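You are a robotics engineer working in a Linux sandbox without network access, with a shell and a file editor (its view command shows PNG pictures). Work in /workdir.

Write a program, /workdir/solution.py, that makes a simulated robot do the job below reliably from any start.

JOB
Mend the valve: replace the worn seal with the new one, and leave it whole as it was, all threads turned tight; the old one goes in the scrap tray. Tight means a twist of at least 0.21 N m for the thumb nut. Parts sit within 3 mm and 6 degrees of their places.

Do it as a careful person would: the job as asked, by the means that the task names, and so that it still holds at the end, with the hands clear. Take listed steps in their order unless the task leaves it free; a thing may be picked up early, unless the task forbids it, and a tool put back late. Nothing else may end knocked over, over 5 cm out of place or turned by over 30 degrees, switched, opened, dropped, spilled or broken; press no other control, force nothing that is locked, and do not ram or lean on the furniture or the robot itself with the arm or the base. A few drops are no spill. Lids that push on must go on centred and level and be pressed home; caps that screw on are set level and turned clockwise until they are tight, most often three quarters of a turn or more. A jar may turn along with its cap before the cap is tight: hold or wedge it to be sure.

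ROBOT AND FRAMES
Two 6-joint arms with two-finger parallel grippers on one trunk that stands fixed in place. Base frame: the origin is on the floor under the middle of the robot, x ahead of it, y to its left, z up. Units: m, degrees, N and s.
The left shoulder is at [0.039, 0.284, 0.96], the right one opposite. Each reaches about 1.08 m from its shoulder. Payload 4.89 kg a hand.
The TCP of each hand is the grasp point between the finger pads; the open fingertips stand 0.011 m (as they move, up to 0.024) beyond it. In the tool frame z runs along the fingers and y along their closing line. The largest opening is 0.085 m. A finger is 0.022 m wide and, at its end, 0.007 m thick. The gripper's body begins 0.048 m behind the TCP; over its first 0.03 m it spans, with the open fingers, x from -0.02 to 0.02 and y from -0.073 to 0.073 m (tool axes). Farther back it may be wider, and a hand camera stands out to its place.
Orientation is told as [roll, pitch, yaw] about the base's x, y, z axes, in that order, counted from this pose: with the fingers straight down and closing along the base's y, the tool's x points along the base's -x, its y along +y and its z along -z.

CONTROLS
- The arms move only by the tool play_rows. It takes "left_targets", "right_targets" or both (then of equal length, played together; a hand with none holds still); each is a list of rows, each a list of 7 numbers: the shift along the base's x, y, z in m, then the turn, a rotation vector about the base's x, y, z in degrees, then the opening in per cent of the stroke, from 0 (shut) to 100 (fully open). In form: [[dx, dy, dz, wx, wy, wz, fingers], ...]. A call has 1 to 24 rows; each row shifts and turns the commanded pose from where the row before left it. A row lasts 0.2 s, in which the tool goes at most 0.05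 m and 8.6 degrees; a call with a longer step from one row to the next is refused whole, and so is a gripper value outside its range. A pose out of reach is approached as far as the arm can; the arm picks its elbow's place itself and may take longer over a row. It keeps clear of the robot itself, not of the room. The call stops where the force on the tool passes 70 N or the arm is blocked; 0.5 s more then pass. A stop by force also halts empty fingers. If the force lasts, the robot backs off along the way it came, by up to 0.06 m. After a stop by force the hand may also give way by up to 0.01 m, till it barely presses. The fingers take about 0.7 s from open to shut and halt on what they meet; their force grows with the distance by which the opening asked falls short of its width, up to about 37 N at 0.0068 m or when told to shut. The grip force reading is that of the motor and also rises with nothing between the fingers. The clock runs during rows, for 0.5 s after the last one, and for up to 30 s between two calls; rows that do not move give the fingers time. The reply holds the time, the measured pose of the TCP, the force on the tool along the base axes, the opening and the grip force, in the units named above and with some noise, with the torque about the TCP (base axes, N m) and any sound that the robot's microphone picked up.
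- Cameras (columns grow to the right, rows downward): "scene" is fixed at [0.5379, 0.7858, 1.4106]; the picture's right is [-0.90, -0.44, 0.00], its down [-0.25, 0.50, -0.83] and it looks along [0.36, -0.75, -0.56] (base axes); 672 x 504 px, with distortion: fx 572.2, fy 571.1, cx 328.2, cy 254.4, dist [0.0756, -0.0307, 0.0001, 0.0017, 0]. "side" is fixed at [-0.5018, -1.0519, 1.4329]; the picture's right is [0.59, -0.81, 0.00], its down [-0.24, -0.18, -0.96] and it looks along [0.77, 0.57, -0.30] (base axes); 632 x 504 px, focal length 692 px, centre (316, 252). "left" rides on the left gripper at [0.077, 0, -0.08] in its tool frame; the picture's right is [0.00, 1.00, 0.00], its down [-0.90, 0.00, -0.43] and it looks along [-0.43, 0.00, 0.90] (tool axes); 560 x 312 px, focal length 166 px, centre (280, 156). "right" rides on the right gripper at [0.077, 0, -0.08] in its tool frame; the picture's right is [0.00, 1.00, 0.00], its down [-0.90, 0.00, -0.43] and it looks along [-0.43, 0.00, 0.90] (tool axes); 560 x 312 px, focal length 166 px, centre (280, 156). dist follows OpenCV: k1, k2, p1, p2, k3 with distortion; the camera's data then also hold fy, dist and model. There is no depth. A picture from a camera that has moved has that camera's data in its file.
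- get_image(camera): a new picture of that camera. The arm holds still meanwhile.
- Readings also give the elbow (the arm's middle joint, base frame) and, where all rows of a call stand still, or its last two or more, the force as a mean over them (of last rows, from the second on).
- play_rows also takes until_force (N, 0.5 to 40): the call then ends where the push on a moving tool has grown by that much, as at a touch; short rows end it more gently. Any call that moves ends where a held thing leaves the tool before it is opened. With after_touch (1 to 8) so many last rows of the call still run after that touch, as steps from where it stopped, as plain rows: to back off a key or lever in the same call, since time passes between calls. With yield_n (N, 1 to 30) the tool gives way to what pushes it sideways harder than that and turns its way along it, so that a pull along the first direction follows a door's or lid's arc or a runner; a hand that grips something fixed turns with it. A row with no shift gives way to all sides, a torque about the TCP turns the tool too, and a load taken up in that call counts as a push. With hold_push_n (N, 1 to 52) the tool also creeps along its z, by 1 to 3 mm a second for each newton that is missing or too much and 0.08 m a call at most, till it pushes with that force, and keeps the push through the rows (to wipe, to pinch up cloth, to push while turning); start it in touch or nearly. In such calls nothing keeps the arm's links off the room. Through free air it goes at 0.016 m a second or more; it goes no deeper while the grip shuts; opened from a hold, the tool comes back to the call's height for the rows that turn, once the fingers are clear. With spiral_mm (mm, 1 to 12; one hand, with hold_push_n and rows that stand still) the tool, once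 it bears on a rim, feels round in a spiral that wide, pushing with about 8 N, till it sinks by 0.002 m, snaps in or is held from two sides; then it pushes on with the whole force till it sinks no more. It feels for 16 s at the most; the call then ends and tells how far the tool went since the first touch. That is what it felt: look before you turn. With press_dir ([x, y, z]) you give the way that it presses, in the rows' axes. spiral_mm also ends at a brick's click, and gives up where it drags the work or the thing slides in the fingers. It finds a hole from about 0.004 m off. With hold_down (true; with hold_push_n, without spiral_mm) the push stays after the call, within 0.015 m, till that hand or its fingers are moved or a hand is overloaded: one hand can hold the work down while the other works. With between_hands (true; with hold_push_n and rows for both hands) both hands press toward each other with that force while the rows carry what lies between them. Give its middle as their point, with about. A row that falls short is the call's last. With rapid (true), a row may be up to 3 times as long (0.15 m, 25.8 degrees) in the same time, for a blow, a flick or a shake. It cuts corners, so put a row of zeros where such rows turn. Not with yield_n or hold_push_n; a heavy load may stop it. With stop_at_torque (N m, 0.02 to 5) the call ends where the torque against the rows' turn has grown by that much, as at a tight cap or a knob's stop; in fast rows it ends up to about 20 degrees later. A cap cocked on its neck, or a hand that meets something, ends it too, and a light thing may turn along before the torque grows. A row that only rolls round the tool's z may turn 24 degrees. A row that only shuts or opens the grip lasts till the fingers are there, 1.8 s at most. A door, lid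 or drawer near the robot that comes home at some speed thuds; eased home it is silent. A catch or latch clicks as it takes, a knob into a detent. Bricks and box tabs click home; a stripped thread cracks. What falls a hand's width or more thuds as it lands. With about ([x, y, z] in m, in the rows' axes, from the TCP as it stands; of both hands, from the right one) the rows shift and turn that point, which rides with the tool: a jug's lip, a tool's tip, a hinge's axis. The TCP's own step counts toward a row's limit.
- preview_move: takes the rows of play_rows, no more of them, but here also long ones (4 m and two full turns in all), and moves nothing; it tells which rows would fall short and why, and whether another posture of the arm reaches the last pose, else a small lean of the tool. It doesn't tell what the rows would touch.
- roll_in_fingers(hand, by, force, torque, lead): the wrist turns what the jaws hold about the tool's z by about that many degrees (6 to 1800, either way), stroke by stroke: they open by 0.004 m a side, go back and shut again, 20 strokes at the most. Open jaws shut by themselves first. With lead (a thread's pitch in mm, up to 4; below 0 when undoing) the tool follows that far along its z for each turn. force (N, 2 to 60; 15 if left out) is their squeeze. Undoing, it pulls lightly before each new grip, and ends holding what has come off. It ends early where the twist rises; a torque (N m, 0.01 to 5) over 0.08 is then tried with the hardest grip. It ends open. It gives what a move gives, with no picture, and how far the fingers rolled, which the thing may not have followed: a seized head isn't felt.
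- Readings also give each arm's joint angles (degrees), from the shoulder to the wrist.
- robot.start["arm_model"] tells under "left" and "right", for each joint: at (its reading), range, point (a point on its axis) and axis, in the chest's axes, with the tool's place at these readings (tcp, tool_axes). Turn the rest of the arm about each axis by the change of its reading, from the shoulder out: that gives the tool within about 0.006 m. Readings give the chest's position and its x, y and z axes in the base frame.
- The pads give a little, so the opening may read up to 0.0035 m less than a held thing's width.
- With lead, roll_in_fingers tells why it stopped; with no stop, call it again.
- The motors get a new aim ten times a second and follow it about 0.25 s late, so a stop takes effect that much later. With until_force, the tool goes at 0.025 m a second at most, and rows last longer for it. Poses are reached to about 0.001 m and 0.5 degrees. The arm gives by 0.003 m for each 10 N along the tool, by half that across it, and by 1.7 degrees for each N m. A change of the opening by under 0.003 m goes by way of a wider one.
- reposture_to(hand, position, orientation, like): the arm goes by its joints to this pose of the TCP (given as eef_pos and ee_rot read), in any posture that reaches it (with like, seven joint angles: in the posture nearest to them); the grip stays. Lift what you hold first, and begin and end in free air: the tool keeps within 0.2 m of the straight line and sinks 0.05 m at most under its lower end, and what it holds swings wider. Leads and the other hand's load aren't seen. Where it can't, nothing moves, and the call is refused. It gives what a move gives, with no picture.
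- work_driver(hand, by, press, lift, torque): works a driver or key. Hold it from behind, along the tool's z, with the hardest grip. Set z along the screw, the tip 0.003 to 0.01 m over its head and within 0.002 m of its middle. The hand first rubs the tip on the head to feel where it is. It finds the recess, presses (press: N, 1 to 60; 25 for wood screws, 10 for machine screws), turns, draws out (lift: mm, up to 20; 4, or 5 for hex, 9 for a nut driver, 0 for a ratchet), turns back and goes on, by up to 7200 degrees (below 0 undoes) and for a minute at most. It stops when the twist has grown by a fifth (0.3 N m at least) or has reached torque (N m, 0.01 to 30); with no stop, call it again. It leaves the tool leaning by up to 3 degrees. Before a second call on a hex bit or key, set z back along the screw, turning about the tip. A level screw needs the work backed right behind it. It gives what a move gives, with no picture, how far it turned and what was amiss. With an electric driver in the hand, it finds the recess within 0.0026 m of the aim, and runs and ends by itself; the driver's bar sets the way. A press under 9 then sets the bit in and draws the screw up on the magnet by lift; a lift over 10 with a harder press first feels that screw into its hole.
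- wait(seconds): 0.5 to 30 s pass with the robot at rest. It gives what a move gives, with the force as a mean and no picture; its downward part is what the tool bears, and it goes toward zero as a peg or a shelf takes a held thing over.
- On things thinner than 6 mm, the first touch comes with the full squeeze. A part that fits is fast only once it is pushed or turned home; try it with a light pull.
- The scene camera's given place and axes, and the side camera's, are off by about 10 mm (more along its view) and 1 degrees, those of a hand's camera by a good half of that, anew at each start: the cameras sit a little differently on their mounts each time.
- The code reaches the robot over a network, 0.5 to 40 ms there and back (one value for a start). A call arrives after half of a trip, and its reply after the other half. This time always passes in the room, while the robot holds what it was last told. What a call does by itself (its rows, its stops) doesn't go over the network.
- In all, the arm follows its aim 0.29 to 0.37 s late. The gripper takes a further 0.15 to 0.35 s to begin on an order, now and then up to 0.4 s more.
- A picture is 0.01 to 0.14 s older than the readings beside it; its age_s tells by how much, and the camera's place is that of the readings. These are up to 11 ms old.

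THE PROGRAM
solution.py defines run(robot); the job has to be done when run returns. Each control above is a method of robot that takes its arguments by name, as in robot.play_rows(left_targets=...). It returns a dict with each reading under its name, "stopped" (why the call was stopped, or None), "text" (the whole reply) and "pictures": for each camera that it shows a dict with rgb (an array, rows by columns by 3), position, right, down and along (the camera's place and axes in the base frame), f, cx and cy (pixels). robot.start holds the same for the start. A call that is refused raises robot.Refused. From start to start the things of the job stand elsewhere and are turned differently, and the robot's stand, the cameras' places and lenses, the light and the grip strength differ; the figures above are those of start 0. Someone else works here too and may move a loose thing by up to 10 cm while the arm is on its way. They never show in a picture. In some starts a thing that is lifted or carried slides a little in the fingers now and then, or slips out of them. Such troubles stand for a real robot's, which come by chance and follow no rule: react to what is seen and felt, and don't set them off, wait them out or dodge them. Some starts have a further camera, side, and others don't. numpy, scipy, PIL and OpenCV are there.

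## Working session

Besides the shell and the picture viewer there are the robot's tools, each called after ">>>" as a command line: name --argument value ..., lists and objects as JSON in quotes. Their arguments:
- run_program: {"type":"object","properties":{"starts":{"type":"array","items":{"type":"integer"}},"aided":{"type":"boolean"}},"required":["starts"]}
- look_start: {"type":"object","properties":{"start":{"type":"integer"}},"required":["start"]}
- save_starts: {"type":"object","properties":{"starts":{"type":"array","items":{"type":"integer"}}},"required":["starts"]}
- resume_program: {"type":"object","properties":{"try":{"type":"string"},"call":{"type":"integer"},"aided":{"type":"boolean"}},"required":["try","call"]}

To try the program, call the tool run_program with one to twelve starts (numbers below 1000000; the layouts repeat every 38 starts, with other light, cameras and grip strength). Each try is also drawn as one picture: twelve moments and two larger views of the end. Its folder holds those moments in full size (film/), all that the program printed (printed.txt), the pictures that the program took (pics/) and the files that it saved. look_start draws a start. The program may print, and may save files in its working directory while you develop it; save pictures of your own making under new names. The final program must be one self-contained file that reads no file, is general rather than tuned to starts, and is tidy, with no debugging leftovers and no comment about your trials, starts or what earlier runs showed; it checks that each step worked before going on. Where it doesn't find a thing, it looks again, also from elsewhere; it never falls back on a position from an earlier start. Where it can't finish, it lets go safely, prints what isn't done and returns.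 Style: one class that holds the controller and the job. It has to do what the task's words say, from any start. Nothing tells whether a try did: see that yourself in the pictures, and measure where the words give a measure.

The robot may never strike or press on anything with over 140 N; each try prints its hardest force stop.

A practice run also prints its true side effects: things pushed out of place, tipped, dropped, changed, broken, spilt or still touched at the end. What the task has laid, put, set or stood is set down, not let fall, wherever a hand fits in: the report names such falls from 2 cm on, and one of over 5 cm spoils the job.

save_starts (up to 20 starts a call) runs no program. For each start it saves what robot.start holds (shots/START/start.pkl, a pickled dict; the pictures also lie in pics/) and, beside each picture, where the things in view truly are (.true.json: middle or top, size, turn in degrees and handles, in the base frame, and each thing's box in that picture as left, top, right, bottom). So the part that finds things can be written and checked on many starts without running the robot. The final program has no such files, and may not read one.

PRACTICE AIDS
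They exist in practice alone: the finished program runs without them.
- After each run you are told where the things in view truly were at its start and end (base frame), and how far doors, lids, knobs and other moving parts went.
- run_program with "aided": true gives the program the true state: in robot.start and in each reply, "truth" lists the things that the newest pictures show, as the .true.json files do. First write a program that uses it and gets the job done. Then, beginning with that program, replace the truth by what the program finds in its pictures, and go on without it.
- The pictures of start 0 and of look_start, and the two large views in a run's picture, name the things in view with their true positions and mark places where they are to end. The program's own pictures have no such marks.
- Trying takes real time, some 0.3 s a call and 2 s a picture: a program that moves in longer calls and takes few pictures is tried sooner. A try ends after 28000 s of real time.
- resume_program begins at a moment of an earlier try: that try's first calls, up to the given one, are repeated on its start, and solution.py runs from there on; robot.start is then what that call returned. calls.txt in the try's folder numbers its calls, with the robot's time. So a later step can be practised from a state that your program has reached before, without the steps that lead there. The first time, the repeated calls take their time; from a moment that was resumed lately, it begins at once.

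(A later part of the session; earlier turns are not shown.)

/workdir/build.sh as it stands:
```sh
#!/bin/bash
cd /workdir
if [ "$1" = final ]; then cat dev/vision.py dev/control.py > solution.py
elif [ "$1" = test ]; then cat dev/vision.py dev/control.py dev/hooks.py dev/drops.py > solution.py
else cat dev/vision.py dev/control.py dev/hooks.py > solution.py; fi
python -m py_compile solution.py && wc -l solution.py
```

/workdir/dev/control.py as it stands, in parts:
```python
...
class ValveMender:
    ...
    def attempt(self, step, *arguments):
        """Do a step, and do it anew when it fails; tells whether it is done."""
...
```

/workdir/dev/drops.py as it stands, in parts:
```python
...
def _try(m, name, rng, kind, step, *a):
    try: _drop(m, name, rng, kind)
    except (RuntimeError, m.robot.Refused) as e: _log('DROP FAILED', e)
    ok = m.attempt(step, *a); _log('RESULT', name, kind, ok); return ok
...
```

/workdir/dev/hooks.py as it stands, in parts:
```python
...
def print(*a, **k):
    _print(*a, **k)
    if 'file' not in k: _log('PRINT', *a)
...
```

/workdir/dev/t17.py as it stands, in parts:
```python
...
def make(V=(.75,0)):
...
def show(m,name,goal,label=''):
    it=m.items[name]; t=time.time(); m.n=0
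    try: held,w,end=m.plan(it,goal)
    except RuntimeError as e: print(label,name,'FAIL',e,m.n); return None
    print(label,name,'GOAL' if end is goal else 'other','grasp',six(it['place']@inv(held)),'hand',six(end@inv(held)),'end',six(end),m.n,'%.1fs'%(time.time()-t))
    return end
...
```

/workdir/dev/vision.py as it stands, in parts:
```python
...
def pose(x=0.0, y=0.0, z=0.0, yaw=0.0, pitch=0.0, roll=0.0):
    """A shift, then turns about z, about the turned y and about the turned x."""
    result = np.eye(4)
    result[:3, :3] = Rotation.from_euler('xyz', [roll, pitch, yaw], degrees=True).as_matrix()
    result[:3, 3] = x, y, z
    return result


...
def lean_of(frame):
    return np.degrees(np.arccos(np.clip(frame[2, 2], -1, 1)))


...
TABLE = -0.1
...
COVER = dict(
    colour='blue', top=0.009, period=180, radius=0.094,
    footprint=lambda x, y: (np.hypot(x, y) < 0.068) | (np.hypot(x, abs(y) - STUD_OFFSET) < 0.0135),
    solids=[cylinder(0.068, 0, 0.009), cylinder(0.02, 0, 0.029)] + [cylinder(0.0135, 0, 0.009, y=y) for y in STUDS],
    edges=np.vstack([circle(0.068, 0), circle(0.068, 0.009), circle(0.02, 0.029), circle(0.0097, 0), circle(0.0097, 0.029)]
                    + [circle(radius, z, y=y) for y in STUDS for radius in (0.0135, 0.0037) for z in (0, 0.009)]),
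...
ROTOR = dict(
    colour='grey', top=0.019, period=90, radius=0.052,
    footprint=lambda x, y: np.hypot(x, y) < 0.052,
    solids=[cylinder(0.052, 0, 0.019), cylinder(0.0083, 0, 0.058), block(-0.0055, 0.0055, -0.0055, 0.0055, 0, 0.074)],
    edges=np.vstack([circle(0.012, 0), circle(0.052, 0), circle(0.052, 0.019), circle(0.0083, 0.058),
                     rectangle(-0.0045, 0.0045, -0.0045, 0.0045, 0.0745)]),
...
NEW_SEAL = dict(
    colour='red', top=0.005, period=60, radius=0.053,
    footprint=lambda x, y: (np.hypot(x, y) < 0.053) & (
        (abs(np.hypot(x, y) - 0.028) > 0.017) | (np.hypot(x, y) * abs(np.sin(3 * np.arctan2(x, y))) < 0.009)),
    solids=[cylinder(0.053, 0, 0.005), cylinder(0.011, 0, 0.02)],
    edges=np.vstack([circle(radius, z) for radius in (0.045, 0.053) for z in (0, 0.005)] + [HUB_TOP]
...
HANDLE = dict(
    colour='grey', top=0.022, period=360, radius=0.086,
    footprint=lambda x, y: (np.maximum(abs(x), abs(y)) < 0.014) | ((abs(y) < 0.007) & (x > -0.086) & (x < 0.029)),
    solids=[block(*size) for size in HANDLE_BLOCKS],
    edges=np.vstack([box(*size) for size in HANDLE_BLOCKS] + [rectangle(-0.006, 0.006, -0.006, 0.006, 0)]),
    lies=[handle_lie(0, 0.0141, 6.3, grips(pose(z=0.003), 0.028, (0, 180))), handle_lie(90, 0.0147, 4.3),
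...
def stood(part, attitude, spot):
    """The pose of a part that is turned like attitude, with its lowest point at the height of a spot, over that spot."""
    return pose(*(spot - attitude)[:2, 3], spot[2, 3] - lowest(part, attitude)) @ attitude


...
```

```bash
cd /workdir && sed -n 420,790p dev/control.py
```

```text
                        cost += abs(tilt - 5) + sum(0.04 * lean_of(hand) ** 2 + 0.3 * abs(self.wrist(hand)) for hand in hands)
                        options.append((cost, held, grip['width'], end, hands))

        def within_reach(hand):
            key = hand.round(4).tobytes()
            if key not in known:
                known[key] = self.reaches(hand)
            return known[key]

        for _, held, width, end, (grasp, arrival) in sorted(options, key=lambda option: option[0]):
            arrivals = [arrival] + laying_down(part, end, arrival)[-1:]
            if (all(self.clear(item, hand, width + 0.005) for hand in arrivals) and self.clear(item, grasp, width)
                    and all(self.clear(item, grasp @ pose(z=back), width + GAPE) for back in (0, HOVER / 2, HOVER))
                    and all(within_reach(hand) for hand in [grasp] + arrivals)):
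                return held, width, end
        item['side'] = other(self.side)
        raise RuntimeError(f"the {self.side} hand does not get at the {item['name']}")

    # ------------------------------------------------------------ handling

    def approach(self, item, goal):
        """Come to just over an item, following it if it has been moved; returns the plan for it."""
        for _ in range(TRIES):
            place = item['place'] = squared(item['part'], item['place'])
            held, width, end = self.plan(item, goal)
            hover = place @ inv(held) @ pose(z=HOVER)
            self.gape(width + GAPE)
            self.travel(hover)
            seen = self.find(item)
            if distance(seen, place) < 0.01 and angle_between(squared(item['part'], seen), place) < 8:
                item['place'] = squared(item['part'], seen)
                self.gape(width + GAPE)
                self.travel(hover)
                return held, width, end
        raise RuntimeError(f"the {item['name']} does not stay in its place")

    def descend(self, item, grasp):
        """Bring the open fingers down round an item."""
        if self.feel(grasp @ pose(z=0.028), 8, 0.005) or self.feel(grasp, 6, 0.005) and distance(self.hand(), grasp) > 0.003:
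            raise RuntimeError(f"something is in the way of the {item['name']}")

    def close_on(self, item, width):
        self.gape(0)
        self.gripped = self.opening()
        if abs(self.gripped - width) > 0.004:
            self.gape(width + GAPE)
            raise RuntimeError(f"the fingers did not close on the {item['name']}")

    def pick(self, item, goal):
        """Take an item up; returns the place that it can be taken to."""
        held, width, end = self.approach(item, goal)
        part, place = item['part'], item['place']
        grasp, at_home = place @ inv(held), sideways(place, item['home']) < 0.008 and distance(place, item['home']) < 0.03
        if at_home and part is NUT:
            self.unscrew(item)
            return end
        self.descend(item, grasp)
        self.settle(grasp)
        self.close_on(item, width)
        item['tipped'] = part is HANDLE and not at_home and 0.023 < self.opening() < 0.0268     # its hub is wider than high
        if item['tipped']:
            self.gape(width + GAPE)
            self.back_off()
            item['sure'] = False
            raise RuntimeError('the handle lies on its side')
        item['held'] = held
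        lifted = raised(grasp, item['entry'] + 0.005 if at_home else 0.012)
        if self.feel(lifted, 20, 0.005) or distance(self.hand(), lifted) > 0.005:
            item['held'], item['sure'] = None, False
            raise RuntimeError(f"the {item['name']} did not come away with the hand")
        return end

    def carry(self, item, goal):
        """Take the held item to a pose, no higher than it has to be over the valve and over the table."""
        part, to_hand = item['part'], inv(item['held'])
        stops = [self.hand() @ item['held'], goal]
        points = np.vstack([outline(thing['part'], thing['place']) for thing in self.others(item)])
        off_path = cKDTree(np.linspace(stops[0][:2, 3], goal[:2, 3], 30)).query(points[:, :2])[0]
        low = points[norm(points[:, :2], axis=1) > 0.11, 2].max(initial=TABLE + 0.025) + 0.018
        high = points[off_path < part['radius'] + 0.05, 2].max(initial=STUD_TOP) + 0.018
        turning_over = stops[0][2, :3] @ goal[2, :3] < 0.9
        beside = [stop[1, 3] for stop in stops if abs(stop[1, 3]) > GATE]
        if len(beside) == 1 and not turning_over:
            stops.insert(1, stood(part, goal, pose(0, np.sign(beside[0]) * GATE, low)))
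        for start, end in zip(stops, stops[1:]):
            over_valve = min(abs(start[1, 3]), abs(end[1, 3])) < GATE - 0.001 or start[1, 3] * end[1, 3] < 0
            hang = max((stop @ to_hand)[2, 3] - lowest(part, stop) for stop in (start, end))
            self.travel(end @ to_hand, (high if over_valve or turning_over else low) + hang)

    def release(self, item):
        """Let go and draw the hand back; a hand that leans opens as far as the table lets it."""
        hand = self.hand()
        item['sure'] = upright(item['part'], item['place']) and lean_of(hand @ item['held']) < 15
        item['place'], item['held'] = hand @ item['held'], None
        rooms = [room for room in (0.005, GAPE, 2 * GAPE) if self.clear(item, hand, self.opening() + room)]
        self.gape(self.opening() + (max(rooms, default=0.005) if lean_of(hand) > 48 else GAPE))
        self.back_off()

    def back_off(self):
        self.play([[*self.hand()[:3, 2] * step, 0, 0, 0] for step in (0.004, 0.007, 0.01, 0.014, 0.018, 0.022)])

    def set_down(self, item, goal):
        """Lower the item until it stands on the table or in the tray, and let go."""
        self.carry(item, raised(goal, 0.04))
        if upright(item['part'], item['place']) and lean_of(goal) < 15:
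            self.measure_hold(item)
        target = goal @ inv(item['held'])
        under, over = (0.008, 0.006) if lean_of(goal) < 15 else (0.06, 0.02)      # what is turned over may swing in the fingers
        if not self.feel(raised(target, 2 * over), 4, 0.005) and not self.feel(raised(target, -under), 3):
            raise RuntimeError(f"the {item['name']} does not come to stand")
        if (self.hand() - target)[2, 3] > over:
            raise RuntimeError(f"something is in the way of the {item['name']}")
        for hand in laying_down(item['part'], self.hand() @ item['held'], self.hand()):
            self.feel(hand, 15, 0.005)
        self.release(item)

    def work_in(self, item, target):
        """Feel for the way in where an item has caught; tells whether it has got to its target."""
        def short():
            self.check_hold()
            return (self.hand() - target)[2, 3]

        def press(force, **options):
            self.play([np.zeros(6)] * 3, hold_push_n=force, press_dir=[0, 0, -1], **options)

        slack = 0.006 if item['part'] is HANDLE else 0.002      # the handle sinks home when let go
        if short() > slack:
            press(4)
        for _ in range(3):
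            before = short()
            if before < (ON_SHAFT if item['part'] is COVER else slack):
                break
            press(6, spiral_mm=3)
            if before - short() < 0.001:
                break
        for nudge in NUDGES if item['part'] is COVER else ():       # a spiral on the shaft would turn the rotor
            if slack < short() < ON_SHAFT:
                self.move(raised(nudge @ target, short() + 0.002))
                self.feel(raised(nudge @ target, -0.004), 4, 0.002)
        return short() < slack and sideways(self.hand(), target) < 0.0055

    def insert(self, item, goal):
        """Lower the item into its place in the valve, and let go."""
        entry = item['entry'] + (item['home'] - goal)[2, 3]
        for _ in range(3):
            self.carry(item, raised(goal, entry + 0.014))
            self.measure_hold(item)
            target = goal @ inv(item['held'])
            aside = np.zeros(2)
            if item['part'] is COVER:       # it has to get onto the rotor's shaft first, wherever that stands
                aside = (self.items['rotor']['place'] - goal)[:2, 3]
            self.settle(pose(*aside, entry + 0.003) @ target)
            for height in np.append(np.arange(entry - 0.002, 0, -0.005), -0.004):
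                if self.feel(pose(*aside * (height > ON_SHAFT), height) @ target, 4, 0.002):
                    break
            if self.work_in(item, target):
                self.release(item)
                item['place'] = level(item['place']) @ pose(*-goal[:3, 3]) @ goal
                return
            self.feel(raised(self.hand(), entry + 0.005 - (self.hand() - target)[2, 3]), 20, 0.005)
        raise RuntimeError(f"the {item['name']} does not go into its place")

    def recover(self):
        """Set down what a failed step has left in the hand, and open the fingers."""
        for item in self.items.values():
            if item['held'] is not None:
                if self.holds():
                    self.carry(item, stood(item['part'], self.hand() @ item['held'], raised(self.parking(item), 0.045)))
                item['place'], item['held'], item['sure'] = self.hand() @ item['held'], None, False
        if self.fingers[self.side] == 0:
            if self.opening() > 0.004:
                self.feel(raised(self.hand(), TABLE - self.hand()[2, 3]), 3)
            self.gape(self.opening() + GAPE)
            self.back_off()

    def bring(self, item, goal, put, arrived):
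        """Move an item to its goal, first laying it better on the table if need be, until it is seen to have arrived."""
        self.use(item['side'])
        if (not item['sure'] or arrived(item['place'])) and arrived(self.find(item)):
            return
        for _ in range(TRIES):
            end = self.pick(item, goal)
            (put if end is goal else self.set_down)(item, end)
            if arrived(self.find(item)):
                return
            if end is goal:
                break
        raise RuntimeError(f"the {item['name']} is not where it should be")

    # ------------------------------------------------------------ thumb nuts

    def over_nut(self, item, rise, yaw):
        """The hand's pose for gripping a nut that is so far up its stud."""
        return level(raised(item['home'], rise), yaw) @ inv(holding(NUT_GRIP))

    def wind_up(self, item, rise, way):
        """Turn the open hand back for a new stroke in the given direction, and grip the nut."""
        self.gape(NUT_GRIP['width'] + GAPE)
        turn = -way * SWING / 2 - self.wrist(self.hand())
        count = int(abs(turn) / 22) + 1
        self.play([[0, 0, 0, 0, 0, turn / count]] * count)
        self.settle(self.over_nut(item, rise, yaw_of(self.hand())))
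        self.close_on(item, NUT_GRIP['width'])

    def room(self):
        """How far the hand can still turn clockwise in this stroke."""
        return self.wrist(self.hand()) + SWING / 2

    def turn_nut(self, angle, count, **options):
        """Turn the gripped nut in equal rows, following its thread; anticlockwise counts as positive."""
        return self.play([[0, 0, PITCH * angle / count / 360, 0, 0, angle / count]] * count, **options)

    def reach_for_nut(self, item):
        """Bring the open fingers round a nut on its stud; returns how far up the nut is."""
        rise = np.clip((item['place'] - item['home'])[2, 3], 0, THREAD)
        grasp = self.over_nut(item, rise, 0)
        self.gape(NUT_GRIP['width'] + GAPE)
        self.travel(raised(grasp, HOVER))
        self.descend(item, grasp)
        return rise

    def unscrew(self, item):
        """Undo a nut stroke by stroke until it comes off at a light pull."""
        rise = self.reach_for_nut(item)
        for _ in range(16):
            self.wind_up(item, min(rise, THREAD), 1)
            self.turn_nut(SWING, 14)
            rise += PITCH * SWING / 360
            if rise > THREAD - 0.001:
                before, item['held'] = self.hand(), holding(NUT_GRIP)
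                if not self.feel(raised(before, 0.004), 4, 0.001):
                    self.move(self.over_nut(item, THREAD + 0.004, 0))
                    if not self.feel(raised(self.hand(), 0.016), 6):
                        return
                item['held'] = None
                self.move(before)
        self.gape(NUT_GRIP['width'] + GAPE)
        raise RuntimeError(f"the {item['name']} does not come off")

    def tighten(self, item, rise):
        """Turn the gripped nut on in small steps until it is tight, slips or runs free; returns the twist reached."""
        twists, reached = [], 0
        while reached < TIGHT and len(twists) < (30 if reached > 0.1 else 8):
            if self.room() < (0 if twists else 50):
                self.wind_up(item, rise, -1)
            self.turn_nut(-4, 1)
            twists.append(self.torque())
            reached = max(reached, sum(twists[-3:]) / 3)
        return reached

    def screw_down(self, item):
        """Run a nut down its stud, stroke by stroke, and tighten it; returns the twist reached."""
        rise = self.reach_for_nut(item)
        self.wind_up(item, rise, -1)
        seated, reached = rise < 0.0005, 0
        for _ in range(20):
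            if seated:
                reached = self.tighten(item, rise)
                if reached > TIGHT_ENOUGH:
                    break
            if self.room() < 20:
                self.wind_up(item, rise, -1)
            if rise > THREAD - 0.002:
                self.play([[0, 0, -0.0006, 0, 0, 0]])       # a light push starts the thread
            room = self.room()
            stopped = self.turn_nut(-room, int(room / (20 if rise > 0.0015 else 12)) + 1, stop_at_torque=0.12)
            seated = bool(stopped) or self.torque() > 0.12
            rise = max(rise - PITCH * (room - self.room()) / 360, 0)
        self.turn_nut(1, 1)
        self.gape(NUT_GRIP['width'] + GAPE)
        self.back_off()
        return reached

    # ------------------------------------------------------------ steps

    @staticmethod
    def sits(item, place, goal, tolerance):
        askew = lean_of(place) if item['part'] is ROTOR else angle_between(squared(item['part'], place), goal)
        return distance(place, goal) < tolerance and askew < 5.5

    def take_off(self, name):
        item = self.items[name]
        self.use(item['side'])
        self.bring(item, self.parking(item) @ item['part']['lies'][0]['rest'], self.set_down,
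                   lambda place: upright(item['part'], place) and place[2, 3] < TABLE + 0.006)

    def scrap(self):
        def in_tray(place):
            return np.abs(inv(self.tray) @ place)[:3, 3].max() < 0.022

        item = self.items['worn seal']
        self.use('left' if self.tray[1, 3] > 0 else 'right')
        self.find_tray()
        self.bring(item, level(self.tray) @ pose(-0.005, 0, 0.004), self.set_down, in_tray)
        self.find_tray()
        if not in_tray(item['place']):
            raise RuntimeError('the worn seal is not in the tray')

    def put_in(self, name):
        item = self.items[name]
        tolerance = 0.004 if name in ('handle', 'rotor') else 0.0025      # the rotor is loose until the cover is on
        self.bring(item, item['home'], self.insert, lambda place: self.sits(item, place, item['home'], tolerance))

    def straighten_rotor(self):
        """Pinch the rotor's square end until its flats lie on the pads, and turn it straight."""
        rotor = self.items['rotor']
        grasp, width = rotor['home'] @ inv(holding(STEM_GRIP)), STEM_GRIP['width']
        self.gape(width + GAPE)
        self.travel(raised(grasp, HOVER))
        self.descend(rotor, grasp)
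        for yaw in (0, 30, -30):
            self.settle(pose(yaw=yaw) @ grasp)
            self.gape(0)
            on_flats = self.opening() < width + 0.0015
            if on_flats:
                self.settle(grasp)
            self.gape(width + GAPE)
            if on_flats:
                break
        self.back_off()

    def put_on_handle(self):
        handle = self.items['handle']
        self.use(handle['side'])
        if handle['sure'] and handle['place'][2, 3] < 0:
            self.straighten_rotor()
        self.put_in('handle')

    def fasten(self, name):
        item = self.items[name]
        home = item['home']
        self.bring(item, raised(home, THREAD), self.insert,
                   lambda place: sideways(place, home) < 0.003 and self.sits(item, place, raised(home, THREAD / 2), 0.007))
        self.use('left' if home[1, 3] > 0 else 'right')
        reached = self.screw_down(item)
        item['place'] = home
        if distance(self.find(item), home) > 0.002:
            self.take_off(name)
            raise RuntimeError(f'the {name} did not run down onto the cover')
        if reached < TIGHT_ENOUGH:
            raise RuntimeError(f'the {name} does not get tight')

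    def attempt(self, step, *arguments):
        """Do a step, and do it anew when it fails; tells whether it is done."""
        for _ in range(TRIES):
            try:
                self.recover()
                step(*arguments)
                return True
            except (RuntimeError, self.robot.Refused) as trouble:
                print(f'Trouble: {trouble}.')
        return False

    def work(self):
        steps = [('find the valve', self.find_valve), ('calibrate the cameras', self.calibrate_both),
                 ('find the scrap tray and the new seal', self.survey)]
        steps += [(f'take off the {name}', self.take_off, name) for name in ('handle', 'right nut', 'left nut', 'cover', 'rotor')]
        steps += [('put the worn seal in the scrap tray', self.scrap)]
        steps += [(f'put in the {name}', self.put_in, name) for name in ('new seal', 'rotor', 'cover')]
        steps += [(f'screw down the {name}', self.fasten, name) for name in ('left nut', 'right nut')]
        steps += [('put on the handle', self.put_on_handle)]
        while steps and self.attempt(*steps[0][1:]):
            steps.pop(0)
        self.attempt(self.withdraw)
        print('Not done: ' + '; '.join(step[0] for step in steps) + '.' if steps else 'The valve is mended.')


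def run(robot):
    ValveMender(robot).work()
```

```bash
cd /workdir && cat dev/hooks.py dev/drops.py dev/land.py dev/t17.py
```

```text
# ================= development hooks =================
import pickle, time as _time, traceback
np.set_printoptions(precision=1, suppress=True, linewidth=220)
_LOG = open('log.txt', 'w')
_S = dict(n=0, truth=None, m=None, depth=0)
def _six(T): return np.r_[T[:3, 3] * 1000, Rotation.from_matrix(T[:3, :3]).as_rotvec(degrees=True)]
def _log(*a):
    m = _S['m']
    print('%7.1f' % (m.reading['time'] if m else 0), ' ' * _S['depth'], *a, file=_LOG, flush=True)
_print = print
def print(*a, **k):
    _print(*a, **k)
    if 'file' not in k: _log('PRINT', *a)
_NAMES = {'handle': 'valve handle', 'left nut': 'thumb nut', 'right nut': 'thumb nut', 'cover': 'valve cover', 'rotor': 'valve rotor', 'worn seal': 'worn seal', 'new seal': 'new seal'}
def _truth(item, place):
    m = _S['m']
    c = [t for t in _S['truth'] or [] if t['name'] == _NAMES[item['name']]]
    if not c: return ''
    t = min(c, key=lambda t: distance(m.local(pose(*t['centre'])), place))
    P = pose(*t['centre'][:2], t['foot_top_z'][0], t['yaw'] + 90)
    if item['name'] == 'handle': P = pose(*t['centre'], t['yaw'] + 90, -t['tilt']) @ pose(.0285, 0, -.013)
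    if t['tilt'] > 12: return 'truth centre %s yaw %.0f tilt %s' % (m.local(pose(*t['centre']))[:3, 3] * 1000, t['yaw'] + 90, t['tilt'])
    P = m.local(P)
    return 'truth yaw %.0f tilt %s err %s' % (yaw_of(P), t['tilt'], (place - P)[:3, 3] * 1000)
def _wrap(name, after=None):
    f = getattr(ValveMender, name); static = isinstance(ValveMender.__dict__[name], staticmethod)
    def g(self, *a, **k):
        _S['m'] = self
        tag = name + ' ' + ' '.join(x['name'] if isinstance(x, dict) and 'name' in x else x if isinstance(x, str) else '' for x in a)
        if after is None: _log('>', tag)
        _S['depth'] += 1
        try:
            r = f(*a, **k) if static else f(self, *a, **k)
        finally:
            _S['depth'] -= 1
        if after is not None:
            out = after(self, r, *a, **k)
            if out: _log(tag, out)
        return r
    setattr(ValveMender, name, g)
def _state(m):
    r, h = m.reading, m.side
    return '%s %s F%s T%s op %.1f/%.0f' % (h[0], _six(m.hand()), r[h + '_force'], r[h + '_torque'], r[h + '_opening'] * 1000, r[h + '_grasp_force'])
def _played(m, r, steps, **k):
    extra = [x[:110] for x in m.reading['text'].split('\n') if not x.startswith(('left_', 'right_', 'chest', 'time', 'stopped')) and 'joints allow' not in x]
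    return '%d %s %s %s %s' % (len(steps), k or '', _state(m), 'STOP ' + r[:150] if r else '', extra or '')
def _look(self):
    r = self.robot.get_image(camera=self.side); _S['truth'] = r.get('truth'); picture = r['pictures'][self.side]
    a = (picture, self.hand() @ self.mount[self.side], self.hand(), self.opening())
    _S['n'] += 1
    pickle.dump((dict(picture, rgb=cv2.imencode('.png', picture['rgb'])[1]), *a[1:], _S['truth'], self.valve.get(self.side)), open('v%03d.pkl' % _S['n'], 'wb'))
    _log('LOOK', _S['n'])
    return make_view(*a)
ValveMender.look = _look
_fit, _share, _recognise = fit, colour_share, recognise
def fit(*a, **k):
    r = _fit(*a, **k); _S['fits'] = _S.get('fits', []) + [(round(float(r[2]), 2), -1, r[0])]; return r
def colour_share(*a):
    r = _share(*a); f = _S['fits'][-1]; _S['fits'][-1] = (f[0], round(float(r), 2) if f[1] < 0 else min(f[1], round(float(r), 2)), f[2]); return r
def _fits(part=None):
    f = sorted(_S.pop('fits', []), key=lambda x: -x[0] + (0 <= x[1] < .5))
    if part is not None:
        best = {}
        for x in f: best.setdefault([w is lie_of(part, x[2]) for w in part['lies']].index(True), x[:2])
        return '%s n%d' % (best, len(f))
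    return str([x[:2] for x in f[:4]] + [len(f)])
def recognise(views, part, *a, **k):
    _S.pop('fits', None); t = _time.process_time(); r = _recognise(views, part, *a, **k)
    _log('recognise', part['colour'], _six(r[0]) if r else None, _fits(part), '%.1fs' % (_time.process_time() - t)); return r
for _n in ('take_off', 'scrap', 'put_in', 'fasten', 'survey', 'pick', 'set_down', 'insert', 'unscrew', 'screw_down', 'release', 'search', 'inspect'): _wrap(_n)
_wrap('play', _played)
_wrap('tighten', lambda m, r, *a: 'reached %.2f' % r)
_wrap('reaches', lambda m, r, t: '' if r else 'NO %s' % _six(t))
_wrap('plan', lambda m, r, item, goal: '%s grasp %s end %s hand %s' % ('GOAL' if r[2] is goal else 'OTHER', _six(item['place'] @ inv(r[0])), _six(r[2]), _six(r[2] @ inv(r[0]))))
_wrap('valve_in', lambda m, r, *a: '%s %s' % (None if r is None else _six(r), _fits()))
_wrap('calibrate', lambda m, r, side: '%s mount %s %s' % (_six(m.valve[m.side]), _six(m.mount[m.side]), _fits()))
_wrap('note', lambda m, r, item, *a: '%s %s %s' % (_six(item['place']), _truth(item, item['place']), 'snap' if _S.pop('fits', None) else 'FREE'))
_wrap('measure_hold', lambda m, r, item: 'held %s %s %s' % (_six(item['held']), _fits(), _truth(item, m.hand() @ item['held'])))
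def _job(m): m.work()
def run(robot):
    try:
        m = ValveMender(robot); _S['m'] = m; _job(m); print('time', m.reading['time'], 'pictures', _S['n'])
    except Exception:
        print(traceback.format_exc())


# ================= my own drop tests =================
def _drop(m, name, rng, kind):
    item = m.items[name]; part = item['part']
    m.recover(); m.use(item['side']); sign = OUTWARD[m.side]
    if not item['sure']: m.find(item)
    m.pick(item, m.parking(item) @ part['lies'][0]['rest'])
    now = m.hand() @ item['held']
    if kind == 'near':      # over the valve's edge, as on the way to or from the table
        at = pose(rng.uniform(-.005, .005), sign * rng.uniform(*_SPAN[name]), _HIGH[name]) @ item['home'] @ pose(*-item['home'][:3, 3])
        at[:3, 3] = rng.uniform(-.005, .005), sign * rng.uniform(*_SPAN[name]), _HIGH[name]
    else:                   # tipped, over the table
        hand = pose(0.0, sign * .3, TABLE + rng.uniform(.075, .11), rng.uniform(-50, 50))
        hand = hand @ (pose(roll=rng.choice([-1, 1]) * rng.uniform(45, 62)) if name == 'handle' else pose(yaw=-sign * -90, pitch=rng.uniform(45, 62)))
        at = hand @ item['held']
    m.travel(at @ inv(item['held']), .075 + (m.hand() - now)[2, 3] + .01)
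    item['place'], item['held'], item['sure'] = m.hand() @ item['held'], None, False
    _log('DROP', name, kind, _six(item['place']))
    m.gape(m.opening() + .03); m.back_off()
_SPAN = {'handle': (.02, .16), 'right nut': (.09, .16), 'left nut': (.09, .16), 'cover': (.01, .18), 'rotor': (.01, .16), 'worn seal': (.01, .16), 'new seal': (.01, .16)}
_HIGH = {'handle': .069, 'right nut': .041, 'left nut': .041, 'cover': .069, 'rotor': .041, 'worn seal': .041, 'new seal': .041}
def _try(m, name, rng, kind, step, *a):
    try: _drop(m, name, rng, kind)
    except (RuntimeError, m.robot.Refused) as e: _log('DROP FAILED', e)
    ok = m.attempt(step, *a); _log('RESULT', name, kind, ok); return ok
def _job(m):
    seed = int(abs(m.robot.start['left_eef_pos'][0]) * 1e4); rng = np.random.default_rng(seed)
    for s in [(m.find_valve,), (m.calibrate_both,), (m.survey,)]: m.attempt(*s)
    V = tuple(np.round(m.valve['right'][:2, 3] / .05).astype(int).tolist()); test = _PLAN.get(V, _PLAN['other']); _log('TEST', V, test)
    def to_stud(name):
        item = m.items[name]; home = item['home']
        m.bring(item, raised(home, THREAD), m.insert, lambda place: sideways(place, home) < 0.003 and m.sits(item, place, raised(home, THREAD / 2), 0.007))
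    if test == 'handle':
        for kind in ['tip', 'near', 'tip', 'near', 'near', 'tip', 'near', 'near']:
            if not _try(m, 'handle', rng, kind, m.put_in, 'handle'): return
        return
    for n in ('handle', 'right nut'): m.attempt(m.take_off, n)
    if test == 'nut':
        for kind in ['tip', 'near', 'tip', 'near', 'near', 'tip', 'near', 'near', 'near']:
            if not _try(m, 'right nut', rng, kind, to_stud, 'right nut'): return
        return
    m.attempt(m.take_off, 'left nut')
    for k in range(3):
        if not _try(m, 'cover', rng, 'near', m.put_in, 'cover'): return
    m.attempt(m.take_off, 'cover')
    for k in range(3):
        if not _try(m, 'rotor', rng, 'near', m.put_in, 'rotor'): return
    m.attempt(m.take_off, 'rotor')
    if not _try(m, 'worn seal', rng, 'near', m.scrap): return
    for k in range(3):
        if not _try(m, 'new seal', rng, 'near', m.put_in, 'new seal'): return
_PLAN = {(15, -1): 'handle', (15, -2): 'big', 'other': 'nut'}


# ================= where dropped parts land =================
def _fall(m, name, rng, sign, x):
    item = m.items[name]; part = item['part']
    m.recover(); item['side'] = 'left' if sign > 0 else 'right'; m.use(item['side'])
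    m.pick(item, m.parking(item) @ part['lies'][0]['rest'])
    y = rng.uniform(.045, .17); at = pose(x * y / .2, sign * y, .069 if name == 'cover' else .041)
    m.travel(at @ inv(item['held']), .075 + .03)
    item['place'], item['held'], item['sure'] = m.hand() @ item['held'], None, False
    _log('DROP', name, _six(item['place']))
    m.gape(m.opening() + .03); m.back_off()
    for vp in (pose(0.02, sign * .2, .14), pose(0.0, sign * .16, .11, 50 * sign)):
        m.look_from(vp)
    for t in _S['truth']:
        if t['name'] == _NAMES[name]: _log('LANDED', name, 'from y %.0f x %.0f' % (y * 1000, x * 1000), 'at', m.local(pose(*t['centre']))[:3, 3] * 1000, 'yaw', t['yaw'], 'tilt', t['tilt'], 'view', _S['n'])
    item['place'] = None
def _job(m):
    seed = int(abs(m.robot.start['left_eef_pos'][0]) * 1e4); rng = np.random.default_rng(seed)
    for s in [(m.find_valve,), (m.calibrate_both,), (m.survey,)]: m.attempt(*s)
    for n in ('handle', 'right nut', 'left nut'): m.attempt(m.take_off, n)
    x = rng.choice([0, .05])
    if seed % 2:
        _fall(m, 'cover', rng, -1, x); _fall(m, 'rotor', rng, 1, x)
        _fall(m, 'worn seal', rng, -1, x)
    else:
        m.attempt(m.take_off, 'cover'); _fall(m, 'rotor', rng, -1, x); _fall(m, 'worn seal', rng, 1, x)
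    m.withdraw()
import time
exec(open('/workdir/dev/vision.py').read()); exec(open('/workdir/dev/control.py').read())
np.set_printoptions(precision=0,suppress=True,linewidth=200)
def six(T):
    r,p,y=Rotation.from_matrix(T[:3,:3]).as_euler('xyz',degrees=True); return np.r_[T[:3,3]*1000,y,p,r]
import warnings; warnings.simplefilter('ignore')
def make(V=(.75,0)):
    m=object.__new__(ValveMender); m.side='right'; m.valve={s:pose(*V,.84) for s in OUTWARD}; m.tray=pose(.29,-.33,TABLE)
    m.items={n:dict(i,name=n,place=i['home'],sure=True,held=None,side='right') for n,i in ITEMS.items()}
    m.items['new seal']['place']=pose(.05,.25,TABLE); m.n=0
    def reaches(h):
        m.n+=1; w=(m.valve[m.side]@raised(h,.1)@pose(z=.242))[:3,3]-SHOULDER[m.side][:3,3]-[0,0,.96]
        return norm(w)+.015<.885
    m.reaches=reaches
    return m
def show(m,name,goal,label=''):
    it=m.items[name]; t=time.time(); m.n=0
    try: held,w,end=m.plan(it,goal)
    except RuntimeError as e: print(label,name,'FAIL',e,m.n); return None
    print(label,name,'GOAL' if end is goal else 'other','grasp',six(it['place']@inv(held)),'hand',six(end@inv(held)),'end',six(end),m.n,'%.1fs'%(time.time()-t))
    return end
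for V in ((.75,0),(.8,.1)):
    m=make(V); print(V)
    for n in ('handle','right nut','left nut','cover','rotor'):
        m.side='left' if n=='left nut' else 'right'; it=m.items[n]
        it['place']=show(m,n,m.parking(it)@it['part']['lies'][0]['rest'])
    m.items['worn seal']['place']=show(m,'worn seal',pose(.285,-.33,-.096))
    for n in ('new seal','rotor','cover','left nut','right nut','handle'):
        m.side='left' if n in('left nut','new seal') else 'right'; it=m.items[n]
        it['place']=show(m,n,raised(it['home'],THREAD) if 'nut' in n else it['home'])
print('recoveries'); m=make()
for label,n,lie_i,x,y,z,yaw in [('side','right nut',1,0,-.2,TABLE,0),('side','right nut',1,0,-.2,TABLE,100),('side','right nut',1,0,-.2,TABLE,180),('flip','right nut',2,0,-.2,TABLE,0),('plate','right nut',2,-.03,-.095,-.088,0),('plate','right nut',0,-.06,-.085,-.088,0),('plate','right nut',0,.075,0,-.088,0),('cover','right nut',0,.0,-.045,.009,0),
   ('side','handle',1,0,-.25,TABLE,0),('side','handle',2,0,-.25,TABLE,70),('side','handle',2,0,-.25,TABLE,180),('flip','handle',3,0,-.25,TABLE,0),('near','handle',0,0,-.135,TABLE,0),('near','handle',0,0,-.135,TABLE,90),('back','handle',0,0,-.3,TABLE,200),('edge','handle',1,-.12,0,TABLE,90)]:
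    it=m.items[n]; it['place']=pose(x,y,z,yaw)@it['part']['lies'][lie_i]['rest']
    if n!='handle': m.items['handle']['place']=pose(-.02,-.33,TABLE)
    show(m,n,raised(it['home'],THREAD) if 'nut' in n else it['home'],f'{label} {yaw}'); it['place']=it['home']
```

```bash
cd /workdir && cat > dev/t50.py <<'EOF'
src=open('/workdir/dev/t17.py').read().split("for V in ((.75,0),(.8,.1)):")[0]
exec(src)
def parked(m):
    m.items['handle']['place']=pose(.06,.28,TABLE)@HANDLE['lies'][0]['rest']
    m.items['right nut']['place']=pose(.1,-.2,TABLE); m.items['left nut']['place']=pose(.1,.2,TABLE)
    m.items['new seal']['place']=pose(.1,.42,TABLE)
for V in ((.75,0),(.8,.1)):
  print(V)
  for label,n,place in [
    ('flip','cover',pose(0,-.22,TABLE,0)@COVER['lies'][1]['rest']),
    ('flip','cover',pose(0,-.22,TABLE,50)@COVER['lies'][1]['rest']),
    ('flip','cover',pose(0,-.22,TABLE,90)@COVER['lies'][1]['rest']),
    ('fliptilt','cover',stood(COVER,pose(yaw=20,roll=160),pose(0,-.22,TABLE))),
    ('edge','cover',stood(COVER,pose(yaw=0,roll=-70)@pose(yaw=90),pose(0,-.11,-.088))),
    ('topple','rotor',pose(0,-.22,TABLE,0)@ROTOR['lies'][1]['rest']),
    ('topple','rotor',pose(0,-.22,TABLE,90)@ROTOR['lies'][1]['rest']),
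    ('topple','rotor',pose(0,-.22,TABLE,200)@ROTOR['lies'][1]['rest']),
    ('edge','rotor',stood(ROTOR,pose(yaw=30,roll=90),pose(0,-.2,TABLE))),
    ('flip','worn seal',pose(0,-.22,TABLE,0)@NEW_SEAL['lies'][1]['rest']),
    ('fliptilt','worn seal',stood(NEW_SEAL,pose(yaw=20,roll=160),pose(0,-.22,TABLE))),
    ('lean','worn seal',stood(NEW_SEAL,pose(yaw=0,roll=68),pose(0,-.105,-.088))),
    ('lean back','worn seal',stood(NEW_SEAL,pose(yaw=0,roll=68+180),pose(0,-.105,-.088))),
    ('flip','handle',pose(0,-.3,TABLE,0)@HANDLE['lies'][3]['rest']),
    ('flip','handle',pose(0,-.3,TABLE,90)@HANDLE['lies'][3]['rest']),
    ('flip','handle',pose(0,-.3,TABLE,180)@HANDLE['lies'][3]['rest']),
    ]:
    m=make(V); parked(m); it=m.items[n]; it['place']=place
    if n in('rotor','worn seal'): m.items['cover']['place']=pose(0,-.5,TABLE)
    if n=='worn seal': m.items['rotor']['place']=pose(0,-.34,TABLE)
    end=show(m,n,it['home'],f'{label} lean {lean_of(place):.0f}')
    if end is not None: print('        end lean %.0f'%lean_of(end))
EOF
python dev/t50.py | cut -c1-200
```

```text
(0.75, 0)
flip lean 180 cover other grasp [  -0. -316.  -66.  -90.   55.    0.] hand [ -33. -481.   76.  -30.  -55.   -0.] end [   0. -500.  -12. -120.   -0.  -70.] 3 0.1s
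        end lean 70
flip lean 180 cover other grasp [ -72. -160.  -64.  -40.  -45.    0.] hand [ -19. -534.   74. -120.   65.    0.] end [   0. -500.  -12.  150.    0.   70.] 5 0.2s
        end lean 70
flip lean 180 cover other grasp [ -94. -220.  -64.   -0.  -45.    0.] hand [ -19. -534.   74. -120.   65.    0.] end [   0. -500.  -12.  150.    0.   70.] 5 0.2s
        end lean 70
fliptilt lean 160 cover other grasp [  29. -301.  -21.  110.  -25.    0.] hand [ -19. -534.   74. -120.   65.    0.] end [   0. -500.  -12.  150.    0.   70.] 5 0.4s
        end lean 70
edge lean 70 cover GOAL grasp [ -0. -81.   2.  90.  25.  -0.] hand [-15.   0.  37.   0. -45.   0.] end [0. 0. 0. 0. 0. 0.] 2 0.2s
        end lean 0
topple lean 130 rotor FAIL the right hand does not get at the rotor 0
topple lean 130 rotor other grasp [ -30. -180.  -15.   20.  -23.  -44.] hand [   0. -367.  -36.    0.    0.   60.] end [   0. -320.  -74.  124.   26.   16.] 2 0.2s
        end lean 30
topple lean 130 rotor other grasp [ -43. -236.   -8.  -70.    0.   40.] hand [   0. -273.  -36.    0.    0.  -60.] end [   0. -320.  -74.  -90.   30.    0.] 2 0.1s
        end lean 30
edge lean 90 rotor other grasp [   5. -208.   12.   30.    0.    0.] hand [   0. -273.  -36.    0.    0.  -60.] end [   0. -320.  -74.    0.   -0.   30.] 2 0.3s
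        end lean 30
flip lean 180 worn seal other grasp [ -37. -255.  -63.  -30.  -45.    0.] hand [ -32. -242.  -42.  -60.   65.    0.] end [   0. -200.  -50. -119.  -54.   54.] 2 0.4s
        end lean 70
fliptilt lean 160 worn seal other grasp [ -42. -247.  -57.  -70.   35.    0.] hand [ -20. -249.  -39.    0.  -55.   -0.] end [   0. -200.  -50.   90.    0.   70.] 2 0.3s
        end lean 70
lean lean 68 worn seal other grasp [  -0. -132.  -19.  -90.   43.    0.] hand [  -9. -200.  -68.   -0.  -25.    0.] end [   0. -200. -100.   90.    0.    0.] 2 0.1s
        end lean 0
lean back lean 112 worn seal other grasp [ -49. -112.  -16.   90.  -13.   -0.] hand [ -20. -151.  -39.   -0.  -55.   -0.] end [   0. -200.  -50.  -90.    0.  -70.] 2 0.2s
        end lean 70
flip lean 178 handle other grasp [ -83. -300.  -74.   -0.  -46.   -0.] hand [  60. -310.   -2.  -90.   65.   -0.] end [  60. -280.  -79.   90.   70.   -0.] 3 0.1s
        end lean 70
flip lean 178 handle other grasp [  -0. -386.  -76.  -90.   56.    0.] hand [  31. -280.    1.    0.  -55.    0.] end [  60. -280.  -79.    0.   70.    0.] 3 0.1s
        end lean 70
flip lean 178 handle other grasp [  68. -300.  -75.   -0.    1.    0.] hand [   1. -246.  -74.  150.    1.    0.] end [  60. -280.  -73.  -30.   -1.  180.] 2 0.2s
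        end lean 178
(0.8, 0.1)
flip lean 180 cover other grasp [  -0. -316.  -66.  -90.   55.    0.] hand [ -38. -500.   76.    0.  -55.   -0.] end [   0. -500.  -12.  -90.   -0.  -70.] 3 0.1s
        end lean 70
flip lean 180 cover other grasp [ -72. -160.  -64.  -40.  -45.    0.] hand [   0. -461.   74.   90.   65.   -0.] end [   0. -500.  -12.    0.    0.   70.] 5 0.2s
        end lean 70
flip lean 180 cover other grasp [ -94. -220.  -64.   -0.  -45.    0.] hand [   0. -461.   74.   90.   65.   -0.] end [   0. -500.  -12.    0.    0.   70.] 5 0.2s
        end lean 70
fliptilt lean 160 cover other grasp [  29. -301.  -21.  110.  -25.    0.] hand [   0. -461.   74.   90.   65.   -0.] end [   0. -500.  -12.    0.    0.   70.] 5 0.4s
        end lean 70
edge lean 70 cover other grasp [  -0. -132.   49.   -0.   -0.   20.] hand [   0. -564.  -24.    0.    0.   60.] end [   0. -500.  -66.   90.   30.   -0.] 4 1.8s
        end lean 30
topple lean 130 rotor FAIL the right hand does not get at the rotor 0
topple lean 130 rotor other grasp [ -30. -180.  -15.   20.  -23.  -44.] hand [   0. -367.  -36.    0.    0.   60.] end [   0. -320.  -74.  124.   26.   16.] 2 0.1s
        end lean 30
topple lean 130 rotor other grasp [ -43. -236.   -8.  -70.    0.   40.] hand [   0. -273.  -36.    0.    0.  -60.] end [   0. -320.  -74.  -90.   30.    0.] 2 0.1s
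        end lean 30
edge lean 90 rotor other grasp [   5. -208.   12.   30.    0.    0.] hand [   0. -273.  -36.    0.    0.  -60.] end [   0. -320.  -74.    0.   -0.   30.] 2 0.3s
        end lean 30
flip lean 180 worn seal other grasp [ -37. -255.  -63.  -30.  -45.    0.] hand [ -32. -242.  -42.  -60.   65.    0.] end [   0. -200.  -50. -119.  -54.   54.] 2 0.4s
        end lean 70
fliptilt lean 160 worn seal other grasp [ -42. -247.  -57.  -70.   35.    0.] hand [ -20. -249.  -39.    0.  -55.   -0.] end [   0. -200.  -50.   90.    0.   70.] 2 0.3s
        end lean 70
lean lean 68 worn seal other grasp [  -0. -132.  -19.  -90.   43.    0.] hand [  -9. -200.  -68.   -0.  -25.    0.] end [   0. -200. -100.   90.    0.    0.] 2 0.1s
        end lean 0
lean back lean 112 worn seal other grasp [ -49. -112.  -16.   90.  -13.   -0.] hand [ -42. -167.  -39.   30.  -55.    0.] end [   0. -200.  -50.  -60.    0.  -70.] 2 0.2s
        end lean 70
flip lean 178 handle other grasp [ -83. -300.  -74.   -0.  -46.   -0.] hand [  60. -310.   -2.  -90.   65.   -0.] end [  60. -280.  -79.   90.   70.   -0.] 3 0.1s
        end lean 70
flip lean 178 handle other grasp [  -0. -386.  -76.  -90.   56.    0.] hand [  31. -280.    1.    0.  -55.    0.] end [  60. -280.  -79.    0.   70.    0.] 3 0.1s
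        end lean 70
flip lean 178 handle other grasp [  68. -300.  -75.   -0.    1.    0.] hand [   1. -246.  -74.  150.    1.    0.] end [  60. -280.  -73.  -30.   -1.  180.] 2 0.2s
        end lean 178
```

```bash
cd /workdir && python - <<'EOF'
s=open('dev/drops.py').read()
s=s.replace("'cover': (.01, .18), 'rotor': (.01, .16), 'worn seal': (.01, .16), 'new seal': (.01, .16)","'cover': (.06, .15), 'rotor': (.05, .14), 'worn seal': (.05, .14), 'new seal': (.05, .14)")
s=s.replace("_PLAN = {(15, -1): 'handle', (15, -2): 'big', 'other': 'nut'}","_PLAN = {(15, -1): 'handle', 'other': 'big'}")
s=s.replace("""    for k in range(3):
        if not _try(m, 'cover', rng, 'near', m.put_in, 'cover'): return
    m.attempt(m.take_off, 'cover')
    for k in range(3):
        if not _try(m, 'rotor', rng, 'near', m.put_in, 'rotor'): return
    m.attempt(m.take_off, 'rotor')
    if not _try(m, 'worn seal', rng, 'near', m.scrap): return
    for k in range(3):
""","""    for k in range(2 * (seed % 2)):
        if not _try(m, 'cover', rng, 'near', m.put_in, 'cover'): return
    m.attempt(m.take_off, 'cover')
    for k in range(2 * (seed % 3 > 0)):
        if not _try(m, 'rotor', rng, 'near', m.put_in, 'rotor'): return
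    m.attempt(m.take_off, 'rotor')
    if not _try(m, 'worn seal', rng, 'near', m.scrap): return
    for k in range(2):
""")
open('dev/drops.py','w').write(s)
EOF
./build.sh test
```

```text
1523 solution.py
```

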